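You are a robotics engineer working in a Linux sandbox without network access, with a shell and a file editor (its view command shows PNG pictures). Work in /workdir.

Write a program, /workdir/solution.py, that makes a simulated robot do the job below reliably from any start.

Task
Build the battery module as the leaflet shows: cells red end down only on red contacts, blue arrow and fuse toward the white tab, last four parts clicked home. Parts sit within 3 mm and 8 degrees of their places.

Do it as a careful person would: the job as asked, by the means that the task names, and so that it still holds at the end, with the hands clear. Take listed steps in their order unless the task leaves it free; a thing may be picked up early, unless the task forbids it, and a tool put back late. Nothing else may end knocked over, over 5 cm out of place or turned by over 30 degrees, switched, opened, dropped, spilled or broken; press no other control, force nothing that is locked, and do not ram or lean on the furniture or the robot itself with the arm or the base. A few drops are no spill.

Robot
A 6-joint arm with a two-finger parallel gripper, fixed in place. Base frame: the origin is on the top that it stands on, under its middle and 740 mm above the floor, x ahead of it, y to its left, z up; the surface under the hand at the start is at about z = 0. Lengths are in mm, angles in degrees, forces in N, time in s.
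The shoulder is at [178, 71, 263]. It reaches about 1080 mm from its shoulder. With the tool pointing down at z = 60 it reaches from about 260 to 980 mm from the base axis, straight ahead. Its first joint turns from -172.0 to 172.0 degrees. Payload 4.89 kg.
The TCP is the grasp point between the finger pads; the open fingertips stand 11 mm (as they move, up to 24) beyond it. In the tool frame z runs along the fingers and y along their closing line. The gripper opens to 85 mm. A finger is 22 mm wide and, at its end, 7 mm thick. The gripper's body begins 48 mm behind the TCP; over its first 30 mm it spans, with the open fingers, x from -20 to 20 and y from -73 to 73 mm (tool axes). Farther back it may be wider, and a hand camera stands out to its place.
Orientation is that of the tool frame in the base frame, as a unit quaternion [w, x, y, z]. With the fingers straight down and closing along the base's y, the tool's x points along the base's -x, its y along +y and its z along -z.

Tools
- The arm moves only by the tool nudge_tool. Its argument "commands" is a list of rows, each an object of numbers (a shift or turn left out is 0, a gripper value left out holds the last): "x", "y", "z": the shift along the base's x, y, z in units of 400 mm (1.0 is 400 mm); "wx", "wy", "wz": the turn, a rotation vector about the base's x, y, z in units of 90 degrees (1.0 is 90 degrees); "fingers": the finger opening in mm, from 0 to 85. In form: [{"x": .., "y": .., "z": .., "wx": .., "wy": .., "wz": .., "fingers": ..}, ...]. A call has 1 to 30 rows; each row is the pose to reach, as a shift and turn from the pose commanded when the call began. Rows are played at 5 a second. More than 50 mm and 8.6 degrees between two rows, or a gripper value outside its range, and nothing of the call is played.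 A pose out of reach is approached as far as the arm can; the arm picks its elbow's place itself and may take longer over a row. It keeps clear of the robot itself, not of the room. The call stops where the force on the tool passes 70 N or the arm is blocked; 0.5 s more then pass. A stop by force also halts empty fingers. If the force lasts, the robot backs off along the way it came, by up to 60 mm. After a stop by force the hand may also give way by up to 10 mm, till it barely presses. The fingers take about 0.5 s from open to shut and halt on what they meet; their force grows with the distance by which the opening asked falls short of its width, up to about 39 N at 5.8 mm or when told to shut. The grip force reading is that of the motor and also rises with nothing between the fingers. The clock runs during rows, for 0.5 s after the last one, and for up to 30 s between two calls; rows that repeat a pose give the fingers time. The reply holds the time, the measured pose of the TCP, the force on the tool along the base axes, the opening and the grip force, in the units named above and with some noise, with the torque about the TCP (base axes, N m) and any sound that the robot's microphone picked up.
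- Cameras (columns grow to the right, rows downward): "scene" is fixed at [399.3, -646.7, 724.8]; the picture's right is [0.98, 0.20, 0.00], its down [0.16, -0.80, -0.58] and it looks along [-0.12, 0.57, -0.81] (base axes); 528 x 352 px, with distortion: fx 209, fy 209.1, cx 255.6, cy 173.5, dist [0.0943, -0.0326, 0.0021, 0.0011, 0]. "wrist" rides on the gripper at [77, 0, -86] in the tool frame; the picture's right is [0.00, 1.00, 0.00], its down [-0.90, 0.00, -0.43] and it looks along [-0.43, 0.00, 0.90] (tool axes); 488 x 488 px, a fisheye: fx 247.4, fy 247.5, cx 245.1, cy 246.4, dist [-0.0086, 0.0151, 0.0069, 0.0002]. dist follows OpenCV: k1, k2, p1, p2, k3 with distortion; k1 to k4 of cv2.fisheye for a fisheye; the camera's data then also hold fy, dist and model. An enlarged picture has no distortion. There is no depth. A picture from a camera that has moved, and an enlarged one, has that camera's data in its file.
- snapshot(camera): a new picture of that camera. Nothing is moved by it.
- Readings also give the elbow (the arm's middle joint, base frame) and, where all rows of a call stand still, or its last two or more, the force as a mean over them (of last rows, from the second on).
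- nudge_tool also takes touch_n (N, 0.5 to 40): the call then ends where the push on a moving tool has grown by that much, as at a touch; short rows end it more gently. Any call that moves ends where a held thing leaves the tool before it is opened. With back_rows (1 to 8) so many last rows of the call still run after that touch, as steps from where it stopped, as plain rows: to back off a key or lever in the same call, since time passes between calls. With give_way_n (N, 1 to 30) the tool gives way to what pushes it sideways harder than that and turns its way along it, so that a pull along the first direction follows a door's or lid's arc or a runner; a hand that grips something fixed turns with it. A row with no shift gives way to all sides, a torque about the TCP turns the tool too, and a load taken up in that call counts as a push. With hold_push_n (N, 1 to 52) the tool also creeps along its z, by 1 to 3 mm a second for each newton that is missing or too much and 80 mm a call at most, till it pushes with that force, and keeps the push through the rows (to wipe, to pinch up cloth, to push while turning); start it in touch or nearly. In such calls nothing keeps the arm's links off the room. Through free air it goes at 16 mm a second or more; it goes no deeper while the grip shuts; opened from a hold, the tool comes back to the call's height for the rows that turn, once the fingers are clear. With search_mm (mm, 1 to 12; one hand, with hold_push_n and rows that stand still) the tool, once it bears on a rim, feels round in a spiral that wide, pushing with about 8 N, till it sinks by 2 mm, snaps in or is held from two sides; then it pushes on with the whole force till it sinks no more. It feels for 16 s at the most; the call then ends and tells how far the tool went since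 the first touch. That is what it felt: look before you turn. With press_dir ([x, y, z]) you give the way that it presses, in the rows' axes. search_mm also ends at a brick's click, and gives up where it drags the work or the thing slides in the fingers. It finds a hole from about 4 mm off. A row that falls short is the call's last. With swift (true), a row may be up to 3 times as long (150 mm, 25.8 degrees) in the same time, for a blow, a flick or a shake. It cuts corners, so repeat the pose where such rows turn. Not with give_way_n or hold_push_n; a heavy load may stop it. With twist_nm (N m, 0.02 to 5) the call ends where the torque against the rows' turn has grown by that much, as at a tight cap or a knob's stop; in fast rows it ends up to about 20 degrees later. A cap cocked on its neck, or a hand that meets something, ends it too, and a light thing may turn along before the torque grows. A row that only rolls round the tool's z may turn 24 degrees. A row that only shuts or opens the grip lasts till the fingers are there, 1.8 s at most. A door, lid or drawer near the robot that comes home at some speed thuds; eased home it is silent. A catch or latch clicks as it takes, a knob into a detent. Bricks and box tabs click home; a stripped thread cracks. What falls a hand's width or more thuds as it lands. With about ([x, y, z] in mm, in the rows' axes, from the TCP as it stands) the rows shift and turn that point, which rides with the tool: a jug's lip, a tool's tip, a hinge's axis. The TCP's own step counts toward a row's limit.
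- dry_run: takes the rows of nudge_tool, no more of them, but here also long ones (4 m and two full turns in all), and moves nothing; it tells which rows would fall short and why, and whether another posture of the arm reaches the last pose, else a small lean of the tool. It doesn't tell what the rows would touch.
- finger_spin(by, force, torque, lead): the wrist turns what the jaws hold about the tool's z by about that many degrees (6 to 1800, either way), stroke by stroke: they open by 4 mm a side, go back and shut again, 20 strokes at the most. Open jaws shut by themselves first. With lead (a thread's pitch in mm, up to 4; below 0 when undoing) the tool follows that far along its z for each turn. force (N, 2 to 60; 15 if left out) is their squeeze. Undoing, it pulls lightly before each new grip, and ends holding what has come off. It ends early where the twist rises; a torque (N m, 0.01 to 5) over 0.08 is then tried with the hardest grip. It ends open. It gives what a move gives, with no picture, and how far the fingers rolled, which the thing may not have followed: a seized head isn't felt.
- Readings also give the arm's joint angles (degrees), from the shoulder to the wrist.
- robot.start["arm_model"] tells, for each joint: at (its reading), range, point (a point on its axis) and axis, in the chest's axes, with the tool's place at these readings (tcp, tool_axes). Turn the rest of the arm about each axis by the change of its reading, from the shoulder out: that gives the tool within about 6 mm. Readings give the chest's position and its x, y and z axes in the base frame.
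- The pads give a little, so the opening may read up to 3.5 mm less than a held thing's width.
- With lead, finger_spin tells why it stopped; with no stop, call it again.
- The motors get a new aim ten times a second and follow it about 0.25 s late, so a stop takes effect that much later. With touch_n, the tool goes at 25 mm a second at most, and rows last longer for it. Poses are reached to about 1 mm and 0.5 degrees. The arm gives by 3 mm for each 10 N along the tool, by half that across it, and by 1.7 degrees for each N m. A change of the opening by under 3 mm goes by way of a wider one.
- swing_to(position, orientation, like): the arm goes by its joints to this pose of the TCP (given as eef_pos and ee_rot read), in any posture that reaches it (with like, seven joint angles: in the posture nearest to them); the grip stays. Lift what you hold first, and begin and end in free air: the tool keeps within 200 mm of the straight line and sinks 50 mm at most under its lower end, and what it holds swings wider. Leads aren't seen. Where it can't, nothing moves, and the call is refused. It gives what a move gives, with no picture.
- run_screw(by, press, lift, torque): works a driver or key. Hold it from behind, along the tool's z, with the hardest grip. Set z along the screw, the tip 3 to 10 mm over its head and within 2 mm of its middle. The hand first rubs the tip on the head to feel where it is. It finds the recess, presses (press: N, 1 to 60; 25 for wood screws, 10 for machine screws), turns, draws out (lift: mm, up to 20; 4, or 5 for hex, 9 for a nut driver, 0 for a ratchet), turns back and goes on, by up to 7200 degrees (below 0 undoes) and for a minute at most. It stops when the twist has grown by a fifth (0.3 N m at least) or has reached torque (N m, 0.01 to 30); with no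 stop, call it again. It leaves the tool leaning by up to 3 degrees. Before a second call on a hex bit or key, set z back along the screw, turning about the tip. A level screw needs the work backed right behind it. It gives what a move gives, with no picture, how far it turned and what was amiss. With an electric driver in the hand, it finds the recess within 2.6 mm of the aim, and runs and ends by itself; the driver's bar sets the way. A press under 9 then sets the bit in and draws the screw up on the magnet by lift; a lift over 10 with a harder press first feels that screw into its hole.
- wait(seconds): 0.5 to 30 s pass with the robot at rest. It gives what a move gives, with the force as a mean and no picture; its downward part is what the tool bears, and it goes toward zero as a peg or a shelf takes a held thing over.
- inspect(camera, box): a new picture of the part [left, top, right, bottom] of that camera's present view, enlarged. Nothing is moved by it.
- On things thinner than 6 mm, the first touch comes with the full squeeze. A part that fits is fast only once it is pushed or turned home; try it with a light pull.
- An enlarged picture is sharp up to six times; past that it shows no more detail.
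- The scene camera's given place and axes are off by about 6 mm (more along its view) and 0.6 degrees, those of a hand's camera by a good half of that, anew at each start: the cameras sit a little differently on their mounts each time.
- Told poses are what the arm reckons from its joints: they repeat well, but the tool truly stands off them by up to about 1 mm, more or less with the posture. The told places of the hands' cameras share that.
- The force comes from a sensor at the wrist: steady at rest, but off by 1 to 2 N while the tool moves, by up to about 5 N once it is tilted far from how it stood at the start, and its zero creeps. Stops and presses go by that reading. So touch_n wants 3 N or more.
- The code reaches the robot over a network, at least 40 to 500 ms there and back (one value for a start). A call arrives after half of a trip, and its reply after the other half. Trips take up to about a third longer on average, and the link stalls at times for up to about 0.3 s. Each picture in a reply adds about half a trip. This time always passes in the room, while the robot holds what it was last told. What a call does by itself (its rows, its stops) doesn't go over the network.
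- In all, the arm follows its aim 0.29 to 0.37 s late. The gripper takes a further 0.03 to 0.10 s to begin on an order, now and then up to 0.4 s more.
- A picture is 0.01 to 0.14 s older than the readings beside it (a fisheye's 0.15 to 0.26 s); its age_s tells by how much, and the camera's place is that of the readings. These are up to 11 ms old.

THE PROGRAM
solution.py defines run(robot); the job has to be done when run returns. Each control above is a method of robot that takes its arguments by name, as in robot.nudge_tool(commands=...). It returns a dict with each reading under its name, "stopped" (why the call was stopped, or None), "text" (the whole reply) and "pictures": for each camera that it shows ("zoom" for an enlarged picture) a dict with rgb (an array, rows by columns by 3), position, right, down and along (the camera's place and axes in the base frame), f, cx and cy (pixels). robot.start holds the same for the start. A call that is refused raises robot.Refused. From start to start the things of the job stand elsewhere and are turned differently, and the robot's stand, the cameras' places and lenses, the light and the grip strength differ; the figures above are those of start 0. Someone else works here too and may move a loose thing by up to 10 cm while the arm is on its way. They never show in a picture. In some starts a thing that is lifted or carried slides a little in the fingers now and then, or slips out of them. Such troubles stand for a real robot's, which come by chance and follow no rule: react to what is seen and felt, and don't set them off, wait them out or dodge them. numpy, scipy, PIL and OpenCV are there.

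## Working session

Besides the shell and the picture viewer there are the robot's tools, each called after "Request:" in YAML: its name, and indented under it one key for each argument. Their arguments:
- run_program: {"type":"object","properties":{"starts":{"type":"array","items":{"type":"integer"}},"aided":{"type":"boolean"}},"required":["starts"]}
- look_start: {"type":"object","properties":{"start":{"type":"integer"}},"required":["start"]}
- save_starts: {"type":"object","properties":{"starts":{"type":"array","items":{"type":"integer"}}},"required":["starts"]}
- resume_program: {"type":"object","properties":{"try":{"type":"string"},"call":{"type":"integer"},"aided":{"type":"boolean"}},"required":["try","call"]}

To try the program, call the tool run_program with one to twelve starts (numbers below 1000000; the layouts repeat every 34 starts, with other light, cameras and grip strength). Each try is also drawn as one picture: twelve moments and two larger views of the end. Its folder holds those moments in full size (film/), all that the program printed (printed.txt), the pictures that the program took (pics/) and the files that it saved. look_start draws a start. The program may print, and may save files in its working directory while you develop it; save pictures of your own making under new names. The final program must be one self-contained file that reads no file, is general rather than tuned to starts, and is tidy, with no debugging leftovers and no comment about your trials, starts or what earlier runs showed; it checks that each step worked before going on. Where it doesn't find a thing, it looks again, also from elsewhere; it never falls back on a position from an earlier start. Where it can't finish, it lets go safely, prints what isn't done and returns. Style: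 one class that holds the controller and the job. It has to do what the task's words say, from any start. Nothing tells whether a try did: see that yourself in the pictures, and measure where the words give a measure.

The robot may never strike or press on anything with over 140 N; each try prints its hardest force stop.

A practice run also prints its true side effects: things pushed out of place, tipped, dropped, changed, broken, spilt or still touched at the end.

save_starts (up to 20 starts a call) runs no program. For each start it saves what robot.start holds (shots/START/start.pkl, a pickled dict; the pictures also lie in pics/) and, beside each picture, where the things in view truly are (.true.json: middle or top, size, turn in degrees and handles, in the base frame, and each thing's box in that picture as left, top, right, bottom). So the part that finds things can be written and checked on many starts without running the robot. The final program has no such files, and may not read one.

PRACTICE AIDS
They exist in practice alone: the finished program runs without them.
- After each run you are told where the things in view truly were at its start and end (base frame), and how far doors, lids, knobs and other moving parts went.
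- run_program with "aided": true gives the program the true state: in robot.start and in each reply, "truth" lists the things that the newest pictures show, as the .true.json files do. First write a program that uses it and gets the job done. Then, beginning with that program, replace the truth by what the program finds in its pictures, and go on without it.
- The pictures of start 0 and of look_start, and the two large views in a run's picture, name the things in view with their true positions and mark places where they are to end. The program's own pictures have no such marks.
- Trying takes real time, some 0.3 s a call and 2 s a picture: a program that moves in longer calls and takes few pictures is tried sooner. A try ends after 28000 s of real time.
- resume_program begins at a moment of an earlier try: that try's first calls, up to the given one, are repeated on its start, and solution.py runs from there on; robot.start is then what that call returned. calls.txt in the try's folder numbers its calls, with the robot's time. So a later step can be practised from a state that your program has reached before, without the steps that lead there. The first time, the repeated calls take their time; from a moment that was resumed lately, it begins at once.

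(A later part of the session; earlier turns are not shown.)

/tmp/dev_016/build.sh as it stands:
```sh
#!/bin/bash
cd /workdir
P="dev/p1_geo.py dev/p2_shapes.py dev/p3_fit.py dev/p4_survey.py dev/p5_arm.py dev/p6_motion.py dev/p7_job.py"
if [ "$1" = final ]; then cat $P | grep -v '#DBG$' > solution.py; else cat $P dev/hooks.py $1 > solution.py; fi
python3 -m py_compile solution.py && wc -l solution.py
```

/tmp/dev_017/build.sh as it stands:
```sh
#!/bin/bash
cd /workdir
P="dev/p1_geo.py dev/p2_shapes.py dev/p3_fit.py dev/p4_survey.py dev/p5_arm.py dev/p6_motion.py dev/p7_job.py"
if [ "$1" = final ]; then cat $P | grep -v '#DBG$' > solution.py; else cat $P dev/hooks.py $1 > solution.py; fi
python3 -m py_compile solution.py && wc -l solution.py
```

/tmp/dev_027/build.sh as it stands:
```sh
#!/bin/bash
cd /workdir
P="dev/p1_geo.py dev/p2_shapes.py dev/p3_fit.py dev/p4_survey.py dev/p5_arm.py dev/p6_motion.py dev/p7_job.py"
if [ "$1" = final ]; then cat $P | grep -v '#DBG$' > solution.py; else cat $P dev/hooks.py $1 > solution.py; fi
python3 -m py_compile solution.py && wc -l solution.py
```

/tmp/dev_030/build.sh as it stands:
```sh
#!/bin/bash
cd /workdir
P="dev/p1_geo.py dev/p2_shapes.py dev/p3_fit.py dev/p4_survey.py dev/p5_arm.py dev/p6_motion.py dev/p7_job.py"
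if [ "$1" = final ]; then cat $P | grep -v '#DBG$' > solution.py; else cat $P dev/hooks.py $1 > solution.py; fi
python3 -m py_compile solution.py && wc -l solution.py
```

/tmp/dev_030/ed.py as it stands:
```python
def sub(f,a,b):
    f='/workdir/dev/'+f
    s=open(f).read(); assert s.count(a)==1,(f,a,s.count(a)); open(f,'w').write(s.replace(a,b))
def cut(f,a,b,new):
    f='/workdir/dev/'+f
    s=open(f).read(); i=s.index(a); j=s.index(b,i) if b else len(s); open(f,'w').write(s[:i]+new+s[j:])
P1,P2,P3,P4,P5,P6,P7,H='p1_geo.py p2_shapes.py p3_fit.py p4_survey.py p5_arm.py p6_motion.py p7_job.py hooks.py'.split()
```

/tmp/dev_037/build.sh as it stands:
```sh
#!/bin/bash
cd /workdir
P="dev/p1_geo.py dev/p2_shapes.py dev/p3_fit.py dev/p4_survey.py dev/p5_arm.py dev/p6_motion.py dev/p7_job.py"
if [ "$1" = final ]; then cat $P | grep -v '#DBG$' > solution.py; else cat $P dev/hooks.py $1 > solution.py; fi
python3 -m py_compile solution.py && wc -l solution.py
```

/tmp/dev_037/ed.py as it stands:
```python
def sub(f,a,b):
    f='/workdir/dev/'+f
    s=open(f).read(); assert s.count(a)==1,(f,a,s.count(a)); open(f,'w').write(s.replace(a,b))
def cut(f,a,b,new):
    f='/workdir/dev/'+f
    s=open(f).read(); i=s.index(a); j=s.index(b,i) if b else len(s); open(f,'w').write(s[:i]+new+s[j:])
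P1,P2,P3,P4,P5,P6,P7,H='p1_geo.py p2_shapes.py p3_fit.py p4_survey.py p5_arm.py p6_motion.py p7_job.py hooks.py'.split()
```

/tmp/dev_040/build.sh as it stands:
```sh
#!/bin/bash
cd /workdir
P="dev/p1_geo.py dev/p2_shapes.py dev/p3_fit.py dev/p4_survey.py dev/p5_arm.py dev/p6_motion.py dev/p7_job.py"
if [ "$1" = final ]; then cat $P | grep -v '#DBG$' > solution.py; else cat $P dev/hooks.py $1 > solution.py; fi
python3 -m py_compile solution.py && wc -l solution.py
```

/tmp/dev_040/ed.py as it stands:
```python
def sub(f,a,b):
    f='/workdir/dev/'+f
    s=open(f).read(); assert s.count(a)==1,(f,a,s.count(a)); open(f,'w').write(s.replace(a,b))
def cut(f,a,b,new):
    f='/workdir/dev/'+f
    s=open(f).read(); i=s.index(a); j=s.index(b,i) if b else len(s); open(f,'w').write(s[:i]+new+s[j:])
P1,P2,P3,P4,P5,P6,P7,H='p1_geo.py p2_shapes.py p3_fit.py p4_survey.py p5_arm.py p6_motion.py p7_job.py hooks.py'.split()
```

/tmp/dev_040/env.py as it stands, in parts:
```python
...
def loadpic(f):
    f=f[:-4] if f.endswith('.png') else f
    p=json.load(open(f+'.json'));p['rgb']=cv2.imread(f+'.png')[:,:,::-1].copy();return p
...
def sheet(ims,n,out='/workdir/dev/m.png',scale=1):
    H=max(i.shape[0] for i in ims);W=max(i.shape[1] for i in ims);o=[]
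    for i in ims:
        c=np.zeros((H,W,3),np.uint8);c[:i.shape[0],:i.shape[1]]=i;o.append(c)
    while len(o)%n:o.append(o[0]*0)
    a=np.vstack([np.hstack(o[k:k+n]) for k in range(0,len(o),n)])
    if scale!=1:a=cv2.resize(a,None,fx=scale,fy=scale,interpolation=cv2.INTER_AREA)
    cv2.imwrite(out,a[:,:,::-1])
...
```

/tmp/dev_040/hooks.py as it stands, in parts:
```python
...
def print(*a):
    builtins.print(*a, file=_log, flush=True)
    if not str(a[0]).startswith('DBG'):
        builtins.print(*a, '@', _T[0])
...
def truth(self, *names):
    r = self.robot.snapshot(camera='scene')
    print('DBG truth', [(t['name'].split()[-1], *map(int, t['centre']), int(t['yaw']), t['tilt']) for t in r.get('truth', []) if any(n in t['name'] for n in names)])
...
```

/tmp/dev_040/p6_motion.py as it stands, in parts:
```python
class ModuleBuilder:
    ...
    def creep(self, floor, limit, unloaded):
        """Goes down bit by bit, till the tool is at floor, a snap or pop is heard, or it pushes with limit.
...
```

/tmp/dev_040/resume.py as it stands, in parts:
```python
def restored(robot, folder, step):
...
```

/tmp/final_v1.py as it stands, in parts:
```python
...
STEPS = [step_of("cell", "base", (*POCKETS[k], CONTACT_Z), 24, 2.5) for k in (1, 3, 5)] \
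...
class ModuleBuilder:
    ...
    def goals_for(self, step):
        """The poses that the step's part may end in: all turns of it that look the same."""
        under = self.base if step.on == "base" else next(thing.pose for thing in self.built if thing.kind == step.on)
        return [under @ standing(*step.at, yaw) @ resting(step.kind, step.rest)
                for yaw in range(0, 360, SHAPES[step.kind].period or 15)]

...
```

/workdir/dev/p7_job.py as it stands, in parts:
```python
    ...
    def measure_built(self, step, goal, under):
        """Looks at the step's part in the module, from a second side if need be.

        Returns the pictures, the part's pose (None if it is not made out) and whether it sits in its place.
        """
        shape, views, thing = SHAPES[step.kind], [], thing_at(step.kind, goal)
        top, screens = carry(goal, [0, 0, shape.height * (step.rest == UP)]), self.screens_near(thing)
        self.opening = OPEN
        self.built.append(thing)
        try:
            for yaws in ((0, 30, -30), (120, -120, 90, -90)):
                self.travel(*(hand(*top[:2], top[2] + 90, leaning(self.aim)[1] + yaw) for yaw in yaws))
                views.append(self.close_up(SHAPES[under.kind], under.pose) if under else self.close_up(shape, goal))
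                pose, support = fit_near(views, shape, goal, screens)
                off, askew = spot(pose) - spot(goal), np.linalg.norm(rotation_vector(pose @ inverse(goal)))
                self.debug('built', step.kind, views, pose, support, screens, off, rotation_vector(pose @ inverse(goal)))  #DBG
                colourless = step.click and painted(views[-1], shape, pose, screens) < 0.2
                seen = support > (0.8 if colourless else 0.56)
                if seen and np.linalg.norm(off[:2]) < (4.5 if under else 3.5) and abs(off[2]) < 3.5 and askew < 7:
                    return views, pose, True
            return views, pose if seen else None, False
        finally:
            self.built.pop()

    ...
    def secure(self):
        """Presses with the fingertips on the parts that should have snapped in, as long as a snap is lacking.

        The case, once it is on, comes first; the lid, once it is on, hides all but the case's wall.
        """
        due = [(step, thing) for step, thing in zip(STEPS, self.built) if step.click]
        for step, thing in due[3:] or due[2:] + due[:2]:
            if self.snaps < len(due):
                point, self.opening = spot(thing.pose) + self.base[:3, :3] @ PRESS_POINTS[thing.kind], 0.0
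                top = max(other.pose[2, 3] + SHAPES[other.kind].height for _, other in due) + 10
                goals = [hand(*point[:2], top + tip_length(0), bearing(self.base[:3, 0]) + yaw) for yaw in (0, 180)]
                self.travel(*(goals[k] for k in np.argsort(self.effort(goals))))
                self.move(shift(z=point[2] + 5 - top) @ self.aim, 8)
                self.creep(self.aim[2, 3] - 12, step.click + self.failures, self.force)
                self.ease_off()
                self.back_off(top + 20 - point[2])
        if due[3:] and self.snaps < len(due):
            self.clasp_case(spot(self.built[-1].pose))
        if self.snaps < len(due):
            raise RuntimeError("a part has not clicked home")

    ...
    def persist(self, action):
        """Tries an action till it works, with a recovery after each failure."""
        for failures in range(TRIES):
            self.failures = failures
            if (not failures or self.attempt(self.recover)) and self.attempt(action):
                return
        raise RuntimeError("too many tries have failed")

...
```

```bash
cd /workdir && cat > /tmp/fz.py <<'EOF'
import glob,re
for f in sorted(glob.glob('/workdir/runs/03[4-7]_start*/log.txt')+glob.glob('/workdir/runs/055_start*/log.txt')):
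    t=open(f).read()
    if 'STEP 11 fuse' not in t: continue
    t=t[t.index('STEP 11 fuse'):]
    t=t[:t.index('built fuse')] if 'built fuse' in t else t
    if 'in hand fuse' not in t: continue
    t=t[t.rindex('in hand fuse'):]
    L=t.splitlines(); out=[]
    m=re.search(r'tilt ([\d.]+) \[(.*?)\] \[(.*?)\] \| true-est \[(.*?)\] tilt (\d+)',L[0])
    head=f"est{m.group(1)} true{m.group(5)} dz{m.group(4).split()[2]}" if m else ''
    phase=0
    for l in L[1:]:
        if 'felt' in l: phase=1; out.append('|')
        m=re.match(r'DBG creep (\S+) \[(.*)\]',l)
        if m:
            h=float(m.group(1))+(8 if not phase else -6); fz=float(m.group(2).split()[2])
            if fz>1.5 or phase: out.append(f"{h:.0f}:{fz:.0f}")
        if 'heard' in l: out.append(l.split()[2].upper())
    print(f.split('/')[-2],head,' '.join(out))
EOF
python3 /tmp/fz.py; sed -n 150,178p solution.py; sed -n '/^def rank_grips/,+3p' solution.py; grep -n '("fuse"' solution.py
```

```text
034_start236 est2.6 true1 dz0.8 7:3 | 7:3 5:3 5:2 5:3 4:3 4:4 3:6 3:6 2:6 1:5 0:6 -0:6 SNAP -2:6
034_start237 est1.3 true0 dz-2.6 12:2 11:2 10:2 10:3 8:3 8:3 8:4 | 7:5 7:4 6:6 6:7 6:8 3:6 3:6 SNAP 2:6
034_start238 est0.1 true0 dz0.4 10:2 9:3 8:4 7:3 | 6:4 6:4 6:6 5:6 4:7 4:9 2:7 2:6 SNAP 1:6
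034_start239 est0.5 true0 dz1.2 8:2 | 7:3 5:3 5:2 4:4 4:4 4:5 4:5 3:7 2:8 0:6 0:6 SNAP -1:6
034_start240 est0.3 true0 dz0.7 8:2 | 7:3 7:3 6:2 5:3 4:4 4:4 4:6 3:6 3:7 2:9 1:7 0:7 SNAP -1:7
034_start241 est1.0 true0 dz-0.9 8:2 8:2 | 7:2 6:3 6:3 5:5 5:5 4:6 4:7 2:6 2:5 SNAP 0:6
034_start242 est88.6 true92 dz0.3 
034_start243 est0.6 true0 dz0.9 8:2 7:2 | 7:3 6:3 5:2 4:3 4:4 3:6 3:7 2:7 2:7 1:6 SNAP -1:6
034_start244 est0.4 true1 dz1.3 8:2 8:2 | 7:3 7:3 5:3 5:4 4:4 4:5 3:6 3:6 2:7 1:6 1:6 SNAP -0:6
034_start245 est3.1 true0 dz-1.3 10:2 10:3 9:3 8:2 | 8:3 7:4 7:4 6:5 6:6 5:8 4:8 3:6 2:6 SNAP 1:7
034_start261 est0.3 true0 dz1.3 8:2 7:2 | 6:2 6:3 6:3 5:5 4:6 4:6 3:8 3:8 1:6 SNAP 0:6
034_start267 est2.3 true1 dz-1.8 11:2 10:2 9:3 8:2 7:3 | 7:4 6:4 6:6 6:7 5:7 3:6 3:6 3:6 SNAP 1:6
037_start246 est0.7 true1 dz-0.1 8:3 8:3 | 8:3 7:4 6:3 5:3 5:4 4:5 4:6 3:8 3:9 2:6 SNAP 0:6
037_start247 est1.5 true0 dz-1.4 10:2 10:2 9:3 9:2 8:2 | 7:3 7:4 6:5 6:6 5:7 4:8 3:6 3:6 SNAP 1:6
037_start248 est0.2 true0 dz0.8 9:2 8:2 | 8:3 6:2 6:3 5:3 4:5 4:6 4:7 4:7 2:6 1:6 SNAP 0:6
037_start249 est0.7 true1 dz0.9 | 7:3 6:2 5:2 4:4 4:5 4:6 3:6 3:8 1:6 SNAP 0:5
037_start250 est1.2 true0 dz-1.2 11:2 11:2 9:2 9:3 9:3 8:4 | 7:6 7:6 6:7 5:6 5:6 3:6 SNAP 3:6
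037_start251 est0.4 true1 dz0.4 9:2 8:3 8:3 | 7:2 6:3 6:4 5:5 4:6 4:6 3:6 2:6 2:6 SNAP 0:6
037_start252 est0.9 true0 dz-1.6 13:2 12:2 11:2 11:3 10:3 9:2 8:3 8:4 7:5 | 7:5 6:6 6:7 4:7 3:7 SNAP 3:6
037_start253 est0.6 true0 dz0.4 8:2 8:3 | 7:3 5:3 5:2 5:4 4:6 4:6 4:7 3:8 3:8 1:6 1:6 SNAP -0:6
037_start254 est0.2 true0 dz1.3 | 8:2 7:3 6:3 6:4 5:3 4:5 4:5 3:6 2:7 2:7 1:9 0:6 SNAP -1:6
037_start255 est0.3 true0 dz0. 10:2 9:3 8:2 | 7:2 7:3 6:4 5:6 5:6 4:7 3:6 3:6 2:6 SNAP 2:6
037_start256 est0.6 true1 dz1.1 8:2 | 7:2 7:3 6:2 5:3 4:4 4:5 4:5 3:6 2:8 1:6 0:6 SNAP -0:6
037_start276 est0.5 true1 dz0.7 9:2 8:2 8:3 | 7:2 6:3 5:4 5:4 4:5 4:6 3:7 2:6 1:6 1:6 SNAP -1:6
055_start300 est0.2 true1 dz-0.4 9:2 | 8:1 7:2 6:3 6:5 5:6 5:6 4:8 3:6 2:6 2:6 SNAP 0:6
055_start301 est0.0 true0 dz0. 9:2 8:2 8:3 | 6:2 6:3 5:3 5:5 4:5 4:6 3:8 3:8 1:6 1:6 SNAP 0:6
055_start302 est1.4 true0 dz-0.1 9:2 8:2 8:3 | 6:2 6:3 5:4 5:5 5:5 4:6 4:7 3:8 1:6 1:6 SNAP -0:6
055_start303 est0.6 true0 dz0.5 9:2 8:3 8:3 7:2 | 6:3 6:3 5:5 4:6 4:6 4:7 2:6 2:6 SNAP 1:6
055_start304 est0.7 true0 dz0.7 8:2 8:3 | 6:2 6:2 5:3 5:4 4:5 4:5 4:6 3:7 2:6 2:6 SNAP 0:6
055_start305 est2.3 true0 dz-1.1 11:2 10:2 8:2 | 7:3 7:5 6:5 6:6 5:8 5:8 3:6 SNAP 2:6
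055_start306 est2.7 true1 dz-2.3 12:2 11:2 10:3 9:2 9:3 9:3 8:5 | 7:6 7:7 5:6 5:6 4:7 SNAP 4:6
055_start307 est0.7 true1 dz0.5 10:2 9:2 8:3 8:3 | 6:2 6:3 6:3 4:5 4:6 4:6 3:7 2:6 2:6 SNAP 0:6
055_start308 est3.2 true1 dz-2.4 11:2 11:2 10:3 9:2 9:3 8:4 8:5 | 8:5 7:6 6:8 POP 5:6
055_start309 est3.9 true3 dz-0.1 9:2 9:2 | 6:2 6:4 5:5 5:5 4:6 POP 3:5
                     paint=[("red", np.vstack([circle(13.2, 58), circle(9, 65)])), ("green", circle(13.2, 28))]),
    "bus plate": shape_of([disc(40, 8, 12), block(-4, 4, -7, 7, 12, 51.5)],
                          [np.array([[30.5, -7, 12.3], [39.5, 0, 12.3], [30.5, 7, 12.3]])]
                          + [carry(turn(z=a), rectangle(-20.2, 20.2, 18.4, 28.4, 12.3)) for a in (0, 120, 240)],
                          3.0, [("blue", circle(2, 12.3, (33.5, 0), 6))], 360),
    "sleeve": shape_of([disc(16, 0, 26)], [circle(10.0, 26), circle(10.0, 0)]),
    "board": shape_of([disc(38.5, 0, 2.5), block(18.3, 31.7, -17, 17, 2.5, 16.3),
                       block(-31.7, -18.7, -13.2, 13.2, 2.5, 20)],
                      [rectangle(-4.4, 4.4, -7.4, 7.4, 2.5), rectangle(23.6, 26.4, -13.3, 13.3, 16.3)],
                      2.5, [("dark", rectangle(20.5, 29.5, -12, 12, 16.4))], 360),
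    "cap": shape_of([disc(12.35, 0.3, 17.9)],
                    paint=[("blue", np.vstack([circle(8, 18.1, corners=8), circle(12.7, 9, corners=8)]))]),
    "fuse": shape_of([block(-4.25, 4.25, -14.15, 14.15, 12.1, 32.4), block(-0.4, 0.4, -12.9, -5.1, 0, 12),
                      block(-0.4, 0.4, 5.1, 12.9, 0, 12)], spacing=1.2, period=180,
                     paint=[("orange", np.array(list(itertools.product((-4.6, 4.6), (-11, 0, 11), (16, 29)))))]),
    "case": shape_of([disc(42.8, 0, 136)], [circle(41.4, 136), circle(41.4, 0)], 4.0),
    "lid": shape_of([disc(40.6, 0, 6, drawn=False), disc(43, 6, 14)],
                    [circle(38, 14), rectangle(-2.8, 2.8, -36, 36, 14)], 3.0, period=180),
    "rack": shape_of([block(-105, 105, -55, 55, 0, RACK_Z), block(-97, 97, -47, 47, RACK_Z, 18)]),
    "rest": shape_of([block(-24, -16, -30, 30, 0, 9), block(16, 24, -30, 30, 0, 9), block(-16, 16, -4, 4, 0, 9)]),
    "fuse block": shape_of([block(-25, 25, -20, 20, 0, 4), block(-19, 19, -8, 8, 4, 18)]),
    "leaflet": shape_of([block(-195, -z / 2, -212, 212, z, z + 45) for z in range(0, 270, 45)]),
}


# ---------------------------------------------------------------- how parts rest and how they are gripped

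UP, SIDE, DOWN = "up", "side", "down"
LYING = {"cell": (13.0, 32.5), "fuse": (4.5, 22.5), "sleeve": (16.0, 13.0), "cap": (12.5, 9.0), "case": (43.0, 68.0)}
235:    ("fuse", SIDE): [pinch((2.5, 0, 4.5), 29, 4, 1.2, ACROSS, (0, 15, 30, 38, 45))]
728:    pattern_of("fuse", 24, ("orange", 9, ring(0, 10), 0.8), rest=SIDE),
962:       step_of("fuse", "board", (25, 0, 4.3), 16, 8, clear=5, click=14),
```

```bash
cd /workdir && python3 - <<'EOF'
exec(open('/workdir/dev/ed.py').read())
sub(P7, '''        Returns the pictures, the part's pose (None if it is not made out) and whether it sits in its place.
''', '''        Returns the pictures, the part's pose (None if it is not made out) and whether it sits in its place.
        A part that snaps in may still stand proud there, as it is pressed home later.
''')
sub(P7, '''                if seen and np.linalg.norm(off[:2]) < (4.5 if under else 3.5) and abs(off[2]) < 3.5 and askew < 7:
''', '''                down = -3.5 < off[2] < (step.slack if step.click else 3.5)
                if seen and down and np.linalg.norm(off[:2]) < (4.5 if under else 3.5) and askew < 7:
''')
sub(P7, "self.creep(self.aim[2, 3] - 12, step.click", "self.creep(self.aim[2, 3] - 15, step.click")
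EOF
grep -n "dry_run\|inspect" runs/055_start308/calls.txt | awk '$2>700 && $2<736'; grep -n "dry_run\|inspect" runs/055_start309/calls.txt | awk '$2>660 && $2<700'; sed -n '/heard: pop/,$p' runs/036_start242/log.txt | head -5; head -3 dev/resume.py; tail -30 runs/035_start242/log.txt | cut -c1-150 | head -12
```

```text
453:453 703.2 s inspect
474:474 725.6 s dry_run
476:476 728.5 s inspect
477:477 729.0 s dry_run
479:479 733.6 s inspect
428:428 664.5 s inspect
451:451 690.0 s dry_run
453:453 692.9 s inspect
454:454 693.5 s dry_run
456:456 698.3 s inspect

def restored(robot, folder, step):
    robot.start = {**robot.start, 'pictures': robot.snapshot(camera='wrist')['pictures']}
```

```bash
cd /workdir && cat dev/resume.py > /tmp/x.py && cat >> /tmp/x.py <<'EOF'


def run(robot):
    x = robot.start['eef_pos'][0]
    self = restored(robot, '055_start308' if x < 550 else '055_start309', 11)
    self.things = [t for t in self.things if t.kind != 'fuse']
    self.snaps, self.opening, self.left_at = 0, self.gap, self.goals_for(STEPS[11])[0]
    self.set_up = lambda: setattr(self, 'chart', CH(self))
    self.run()
def CH(self):
    return None
EOF
sed -n '/def set_up/,/def take_stock/p' /tmp/final_v1.py; grep -n "self.chart" /tmp/final_v1.py
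```

```text
    def set_up(self):
        """Finds the base and the things round it, and measures on the base how the camera sits on the hand."""
        self.mount_error, self.fixed = np.eye(4), []
        self.base = self.find_base()
        views = [self.overview(carry(self.base, [*place, 0])[:2], bearing(self.base[:3, 0])) for place in LOOKOUTS[:3]]
        for _, pose in matches(make_chart(views, self.base, (120, 120)), BASE_PATTERN, 1, 0.5):
            self.base = pose
        self.take_stock(views)
        x, y = self.base[:2, 3]
        straight_on = bearing(spot(self.base) - SHOULDER) - 15
        rolls = np.array([135, 45, -45, -135]) * np.sign(posture(self.aim[None])[1][0] + 0.01)
        close = []
        for roll, z in zip(rolls, (200, 110, 200, 110)):
            goals = [hand(x, y, z + more, straight_on - roll + change)
                     for more in (0, 40, 80) for change in (0, 20, -20)]
            self.travel(*self.with_room(goals, 1.5))
            close.append(self.close_up(SHAPES["base"], self.base))
        self.base, self.mount_error, support = calibrate(close, self.base)
        if support < 0.6:
            raise RuntimeError("the base's contacts are not to be made out")
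        for view in views:
            view.pose = view.pose @ self.mount_error
        self.fixed = []
        self.take_stock(views)
        self.survey(views)

    def take_stock(self, views):
987:        self.chart = None
1287:        self.chart = make_chart(views, self.base, CHART_SIZE)
1288:        hide(self.chart, np.eye(4), STAND)
1289:        hide(self.chart, self.base, SHAPES["fixture"].solids[1:])
1291:            hide(self.chart, thing.pose, thing.solids)
1292:        found = find_things(self.chart, wanted, 0.6 if self.failures < 3 else 0.45)
1316:        self.things += [stray for stray in strays if stray] + find_things(self.chart, missing, patterns=FALLEN)
1548:        table = chart_map(self.chart, "table", 0)[..., 0] > 0.6
1550:        points, clear = self.chart.points[::10, ::10].reshape(-1, 3), clear[::10, ::10].ravel()
1790:        if self.chart and self.steps:
```

```bash
cd /workdir && cat dev/resume.py > /tmp/x.py && cat >> /tmp/x.py <<'EOF'


def run(robot):
    x = robot.start['eef_pos'][0]
    self = restored(robot, '055_start308' if x < 550 else '055_start309', 11)
    self.things = [t for t in self.things if t.kind != 'fuse']
    self.snaps, self.opening, self.left_at = 0, self.gap, self.goals_for(STEPS[11])[0]
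    self.persist(self.build)
    self.persist(self.secure)
    print('snaps', self.snaps)
    truth(self, 'fuse', 'cap', 'board', 'plate')
EOF
dev/build.sh /tmp/x.py
```

```text
1970 solution.py
```

Request:
resume_program:
  try: "055_start308"
  call: 473
  aided: true

```text
start 308: the program ran to its end; ended at 766 s after 40 calls; force stops 0; side effects: none; picture: runs/056_start308/film.png
truly, at the start (base frame, mm): green battery cell middle [889.0, -211.0, 33.0], turned -117.0 degrees; green battery cell middle [780.0, -268.0, 13.0], turned 1.0 degrees; green battery cell middle [722.0, -203.0, 39.0], turned 168.0 degrees; green battery cell middle [494.0, -425.0, 33.0], turned 155.0 degrees; green battery cell middle [799.0, -145.0, 39.0], turned -146.0 degrees; green battery cell middle [747.0, -146.0, 39.0], turned -123.0 degrees; green battery cell middle [634.0, -270.0, 33.0], turned -20.0 degrees; bus plate middle [390.0, -75.0, 27.0], turned 9.0 degrees; spacer sleeve middle [106.0, -388.0, 13.0], turned 18.0 degrees; guard board middle [529.0, -150.0, 10.0], turned -49.0 degrees; retainer cap middle [423.0, -195.0, 9.0], turned 73.0 degrees; orange fuse middle [355.0, -183.0, 5.0], turned 171.0 degrees; module case middle [800.0, -404.0, 68.0], turned -125.0 degrees; module lid middle [207.0, -470.0, 7.0], turned -102.0 degrees; fuse block middle [245.0, -295.0, 9.0], turned 180.0 degrees; board rest middle [350.0, -360.0, 5.0], turned 180.0 degrees
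truly, at the end (base frame, mm): green battery cell middle [501.0, -283.0, 48.0], turned -12.0 degrees; green battery cell middle [524.0, -298.0, 48.0], turned 122.0 degrees; green battery cell middle [478.0, -297.0, 48.0], turned 167.0 degrees; green battery cell middle [477.0, -324.0, 48.0], turned 109.0 degrees; green battery cell middle [500.0, -338.0, 48.0], turned -36.0 degrees; bus plate middle [501.0, -312.0, 100.0], turned 179.0 degrees; guard board middle [501.0, -312.0, 121.0], turned 179.0 degrees; retainer cap middle [501.0, -312.0, 123.0], turned 164.0 degrees; orange fuse middle [501.0, -288.0, 133.0], turned 179.0 degrees; module case middle [800.0, -404.0, 68.0], turned -125.0 degrees; module lid middle [207.0, -470.0, 7.0], turned -102.0 degrees; contact base middle [500.0, -307.0, 22.0], turned 180.0 degrees; board rest middle [350.0, -360.0, 5.0], turned 180.0 degrees; fuse block middle [245.0, -295.0, 9.0], turned 180.0 degrees; cell rack middle [748.0, -174.0, 9.0], turned -178.0 degrees; module leaflet middle [477.0, -668.0, 133.0], turned 178.0 degrees
snaps 2 @ 766.2
```

```bash
cd /workdir && cat $(ls -d runs/*_start308 | tail -1)/log.txt | cut -c1-200 | tail -70
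```

```text
DBG STEP 11 fuse t 725.5
DBG 1 t729 built fuse 0.96 [ 502.4 -286.9  134.5] tilt 0.2 [ 0.5 -1.1  3.5] [-0.1  0.2  0.3] | true-est [-0.4 -0.1  0.5] tilt 1 yaw 179.0
DBG under board 0.78 [ 0.2 -1.1 -0.1] [  0.7  -2.7 110.4] -0.6
DBG TRUTH 12 [('green battery cell', [501.0, -311.0, 48.0], -145.0, 0), ('green battery cell', [501.0, -283.0, 48.0], -12.0, 180), ('green battery cell', [524.0, -298.0, 48.0], 122.0, 0), ('green batt
DBG creep 14.0 [-0.1  0.  -0.3]
DBG creep 13.2 [-0.3 -0.7 -0.3]
DBG creep 13.2 [-0.2 -0.4 -0.4]
DBG creep 12.0 [ 0.1 -0.3  0.2]
DBG creep 10.9 [ 0.2 -0.4 -0.3]
DBG creep 10.5 [ 0.3 -0.3  1.5]
DBG creep 10.5 [ 0.2 -0.2  2.5]
DBG creep 10.2 [0.1 0.2 4.6]
DBG creep 10.2 [0.  0.  4.4]
DBG creep 10.1 [-0.1 -0.7  6.9]
DBG creep 9.7 [-0.3  0.1  8.7]
DBG heard: snap 1 nudge_tool
DBG creep 9.1 [0.6 0.6 7.8]
DBG creep 13.9 [ 0.   0.3 -0.2]
DBG creep 13.9 [-0.3  0.3 -0.1]
DBG creep 12.9 [-0.2  0.1 -0.1]
DBG creep 11.9 [ 0.   0.2 -0.1]
DBG creep 10.9 [0.1 0.4 0.3]
DBG creep 10.9 [0.1 0.1 0.1]
DBG creep 10.5 [0.  0.5 2.1]
DBG creep 10.2 [0.2 0.8 4.9]
DBG creep 10.0 [ 0.1 -0.3  4.9]
DBG creep 9.4 [0.  0.3 5.6]
DBG creep 8.6 [0.5 0.8 6.1]
DBG creep 8.2 [ 0.3 -0.1  6.2]
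DBG heard: snap 2 nudge_tool
DBG creep 7.1 [-0.1  0.6  6.2]
snaps 2
DBG truth [('plate', 501, -312, 100, 179, 0), ('board', 501, -312, 121, 179, 0), ('cap', 501, -312, 123, 164, 0), ('fuse', 501, -288, 133, 179, 0), ('rest', 350, -360, 5, 180, 0), ('block', 245, -295,
```

```bash
cd /workdir && dev/build.sh final; sed -n '/STEP 9 board/,/STEP 10/p' runs/055_start301/log.txt | grep -v "creep" | cut -c1-210 | head -50; sed -n '/    def locate/,/    def read_label/p' solution.py;  sed -n '/    def squeeze/,/    def let_go/p' solution.py
```

```text
1852 solution.py
DBG STEP 9 board t 660.3
DBG 57 t664 locate board 0.80 [ 393.2 -383.6   18.5] tilt 0.7 [0.4, 0.4] | true-est [-1.2  0.6  0.5] tilt 1 yaw 116.0
DBG grip board lean 0 room 1.59 suits True open 23
DBG 58 t671 locate board 0.78 [ 393.3 -383.6   18.9] tilt 0.9 [0.21, 0.24] | true-est [-1.3  0.6  0.1] tilt 1 yaw 116.0
Trouble: the board is not where it was seen.
DBG stock [] missing {}
DBG STEP 9 board t 687.1
DBG 59 t694 locate board 0.76 [ 393.2 -383.5   18.9] tilt 0.8 [0.39, 0.42] | true-est [-1.2  0.5  0.1] tilt 1 yaw 116.0
DBG grip board lean 0 room 1.63 suits True open 23
DBG 60 t700 locate board 0.76 [ 393.4 -383.4   19. ] tilt 1.0 [0.2, 0.19] | true-est [-1.4  0.4 -0. ] tilt 1 yaw 116.0
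Trouble: the board is not where it was seen.
DBG stock [] missing {}
DBG STEP 9 board t 715.6
DBG 61 t723 locate board 0.80 [ 393.1 -383.7   18.6] tilt 0.7 [0.4, 0.39] | true-est [-1.1  0.7  0.4] tilt 1 yaw 116.0
DBG grip board lean 0 room 1.62 suits True open 23
DBG 62 t730 locate board 0.79 [ 393.3 -383.7   18.7] tilt 0.7 [0.2, 0.25] | true-est [-1.3  0.7  0.3] tilt 1 yaw 116.0
Trouble: the board is not where it was seen.
DBG stock [] missing {}
DBG stock [] missing {}
DBG STEP 9 board t 755.5
DBG 63 t763 locate board 0.81 [ 393.2 -383.8   18.8] tilt 0.8 [0.41, 0.37] | true-est [-1.2  0.8  0.2] tilt 1 yaw 116.0
DBG grip board lean 0 room 1.63 suits True open 23
DBG 64 t769 locate board 0.81 [ 393.2 -383.8   18.7] tilt 0.9 [0.22, 0.31] | true-est [-1.2  0.8  0.3] tilt 1 yaw 116.0
Trouble: the board is not where it was seen.
DBG stock [] missing {}
DBG stock [] missing {}
DBG STEP 9 board t 794.5
DBG 65 t802 locate board 0.81 [ 393.3 -383.6   18.8] tilt 0.9 [0.38, 0.37] | true-est [-1.3  0.6  0.2] tilt 1 yaw 116.0
DBG grip board lean 0 room 1.33 suits True open 47.4
DBG 66 t811 locate board 0.84 [ 393.2 -383.5   18.7] tilt 0.8 [0.26, 0.26] | true-est [-1.2  0.5  0.3] tilt 1 yaw 116.0
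DBG squeeze gap 34.1 F [-0.3  0.5  0. ] off [-0.1 -0.3 -0.1]
DBG 67 t826 in hand board 0.81 [ 502.8 -312.1  153.2] tilt 0.5 [ 0.7 -0.6  0.4] [-0.5 -0.1 -0.1] | true-est [-0.8  0.1 -0.2] tilt 1 yaw 180.0
DBG felt [-0.1  0.4  0.1] [-0.5  0.2  0.6] True
DBG 68 t840 built board 0.92 [ 502.8 -311.2  120.7] tilt 0.4 [0.6 0.3 0.1] [ 0.2 -0.3 -0. ] | true-est [-0.8  0.2  0.3] tilt 0 yaw 180.0
DBG under bus plate 0.81 [0.4 0.2 0. ] [ 1.4 -0.8 72.7] -0.6
DBG STEP 10 cap t 839.6
    def locate(self, thing, views, span):
        """Fits a loose thing's shape to close pictures; it may lie askew on something."""
        shape, rest, screens = SHAPES[thing.kind], rest_of(thing.pose), self.screens_near(thing)
        lying = resting(thing.kind, rest)
        place = footing(thing.kind, thing.pose)
        if span:
            yaws = range(0, 360 if rest == SIDE else max(shape.period, 1), 10)
            guesses = [standing(*place[:2, 3], thing.floor, yaw) @ lying for yaw in yaws]
            place = scan(views, shape, guesses, span, 2.5, screens) @ inverse(lying)
        level = upright(place)
        level[2, 3] = thing.floor
        fits = [fit(views, shape, level @ lying, [4, 4, 0, 0, 0, 8], level, screens=screens)]
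        if thing.kind == "cell" and rest != SIDE and not thing.floor:
            eye = spot(views[-1].pose)
            raised = shift(*(RACK_Z * (eye - spot(level)) / (eye[2] - 50))) @ level
            raised[2, 3] = RACK_Z
            fits.append(fit(views, shape, raised @ lying, [4, 4, 0, 0, 0, 0], level, screens=screens))
        if max(support for _, support in fits) < 0.5:
            start = scan(views, shape, [level @ turn(z=yaw) @ lying for yaw in range(-10, 11, 5)], 9, 1.0, screens)
            fits.append(fit(views, shape, start, [4, 4, 0, 0, 0, 8], None, FINE, screens))
        pose, support = max(fits, key=lambda result: result[1])
        if support < 0.8 and (thing.kind, rest) != ("case", UP):
            starts = [place] + [level @ shift(z=4) @ turn(*polar(9, way)) for way in range(0, 360, 90)]
            for start in starts[:5 if thing.kind in ("board", "fuse") or rest == SIDE else 1]:
                askew = fit(views, shape, start @ lying, [5, 5, 6, 9, 9, 8], start,
                            (4, 3, 2, 2, 1.2, 0.8, 0.8), screens)
                if askew[1] > support + 0.06:
                    pose, support = askew[0], askew[1] - 0.05
        return pose, support

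    def examine(self, thing):
        """Goes over a loose thing and measures it; from two sides if it lies in some odd way.  Returns the pictures."""
        shape = SHAPES[thing.kind]
        span = 40.0 if (thing.kind, rest_of(thing.pose)) == ("case", SIDE) else 15.0
        self.look_from_above(thing)
        self.check_table(but=thing)
        views = [self.close_up(shape, thing.pose, span + 1)]
        pose, support = self.locate(thing, views, span)
        unsure = self.failures and support < (0.45 if thing.kind in REVERSIBLE else 0.7)
        if thing.kind in LYING and (thing.floor or unsure):
            views = [self.close_up(shape, thing.pose, 40)]
            self.look_from_above(thing, anew=True)
            views.append(self.close_up(shape, thing.pose, 40))
            pose, support = self.locate(thing, views, span)
            middle = carry(thing.pose, [0, 0, shape.height / 2])
            free, merit = fit_freely(views, shape, middle, self.screens_near(thing))
            if merit > support + 0.05:
                pose, support = free, merit
                thing.floor = footing(thing.kind, pose)[2, 3]
        self.confirm(thing, views[-1], pose, support)
        if (thing.kind, rest_of(thing.pose)) == ("case", SIDE):
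            self.read_label(thing)
        return views

    def read_label(self, case):
    def squeeze(self, thing, grip):
        """Shuts the fingers and makes sure that they have the part."""
        self.set_fingers(0.0)
        if not holds(grip, self.gap):
            self.set_fingers(0.0)
        if not holds(grip, self.gap):
            self.set_fingers(grip.opening)
            raise RuntimeError(f"the fingers missed the {thing.kind}")
        in_hand = along_pads(inverse(self.tool) @ grip.pose, grip.pivot) @ inverse(grip.pose) @ thing.pose
        self.things = [other for other in self.things if other is not thing]
        self.held = Record(kind=thing.kind, solids=thing.solids, grip=grip, in_hand=in_hand, as_taken=in_hand,
                           doubt=0.0 if grip.at.builds else 10.0)

    def take(self, thing, goals):
        """Looks closely at a part and picks it up.  Returns whether the grip suits the goals."""
        views = self.examine(thing)
        grips = self.rank_grips(thing, goals)[:8]
        grip = grips[self.travel(*(grip.pose @ shift(z=-HOVER) for grip in grips))]
        on_part = inverse(footing(thing.kind, thing.pose)) @ grip.pose
        if self.covered(thing, self.tool) < 0.4:
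            views.append(self.close_up(SHAPES[thing.kind], thing.pose))
            self.confirm(thing, views[-1], *self.locate(thing, views, span=0))
        grip.pose = footing(thing.kind, thing.pose) @ on_part
        self.opening = grip.opening
        self.move(grip.pose @ shift(z=-HOVER + 8))
        if self.feel(grip.pose, slow=5) and np.linalg.norm(spot(self.tool) - spot(grip.pose)) > 2.5:
            raise RuntimeError(f"the fingers met something on the way to the {thing.kind}")
        self.squeeze(thing, grip)
        self.move(shift(z=LIFT) @ self.aim, 8)
        return grip.suits

    def let_go(self, spare=8.0):
```

```bash
cd /workdir && sed -n '/    def confirm/,/    def look_in_hand/p' solution.py; sed -n '/^def painted/,/^def /p' solution.py | head -30; python3 - <<'EOF'
exec(open('/workdir/dev/env.py').read())
import pickle
ims=[]
for n in (57,58,60,66):
    a=cv2.imread(f'/workdir/runs/055_start301/d{n:03d}.jpg')[:,:,::-1]
    ims.append(np.ascontiguousarray(cv2.resize(a,(400,400))))
sheet(ims,4)
EOF
```

```text
    def confirm(self, thing, view, pose, support):
        """Takes over a measured pose, if the thing's edges and colours bear it out."""
        least = 0.6 if thing.kind in STRAY_COLOURS else 0.35
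        if support < least or painted(view, SHAPES[thing.kind], pose, self.screens_near(thing)) < 0.4:
            thing.floor = 0.0
            raise RuntimeError(f"the {thing.kind} is not where it was seen")
        thing.pose = righted(thing.kind, pose)

    def look_in_hand(self):
def painted(view, shape, pose, screens=(), shifts=0.0):
    """How well the shape's colours show where they belong, from 0 to 1."""
    shares = []
    for colour, points in shape.paint:
        points = carry(pose, points)
        points = points[~hidden(points, spot(view.pose), [(pose, shape.solids), *screens])]
        if len(points):
            shares.append(sample(colour_classes(view)[colour], project(view, points + shifts)).mean(axis=-1))
    return np.mean(shares, axis=0) if shares else 1.0


def lettering(view, case, z, screens):
```

View /workdir/dev/m.png

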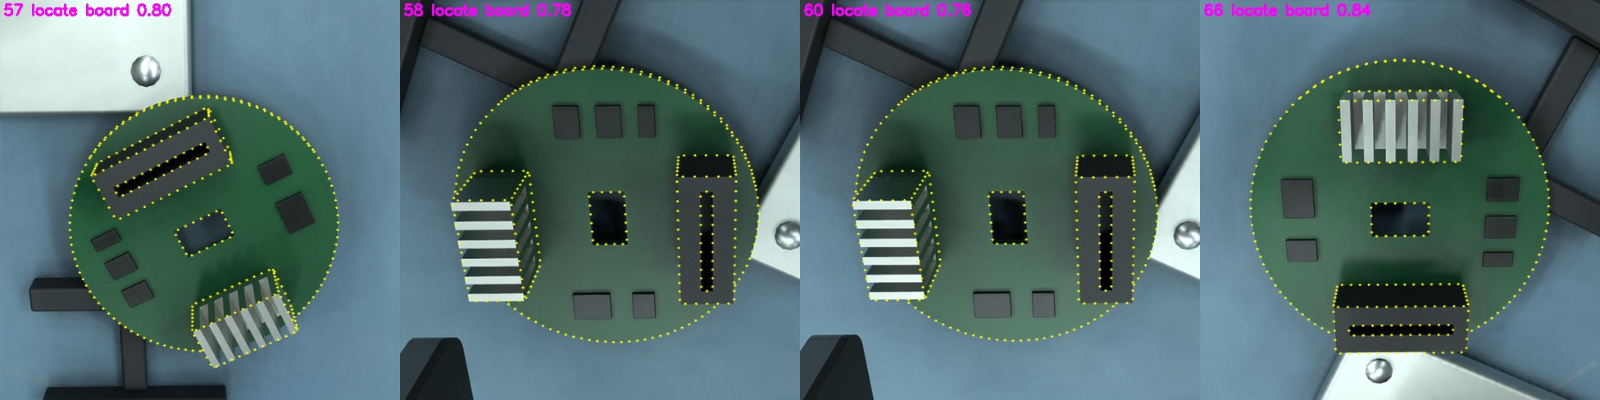

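```bash
cd /workdir && python3 - <<'EOF'
exec(open('/workdir/dev/env.py').read())
import os
ims=[]
for s,n in ((424,15),(430,9)):
    fs=sorted(glob.glob(f'/workdir/runs/040_start{s}/pics/*_zoom.json'),key=lambda f:int(os.path.basename(f).split('_')[0]))[-n:]
    for f in fs:
        p=loadpic(f[:-5]); a=np.ascontiguousarray(cv2.resize(p['rgb'],(230,230)))
        cv2.putText(a,f"{s} {os.path.basename(f)[:3]} {np.round(p['position']).astype(int).tolist()}",(3,14),0,0.42,(255,255,0),1); ims.append(a)
sheet(ims,8)
EOF
```

```text
(no output)
```

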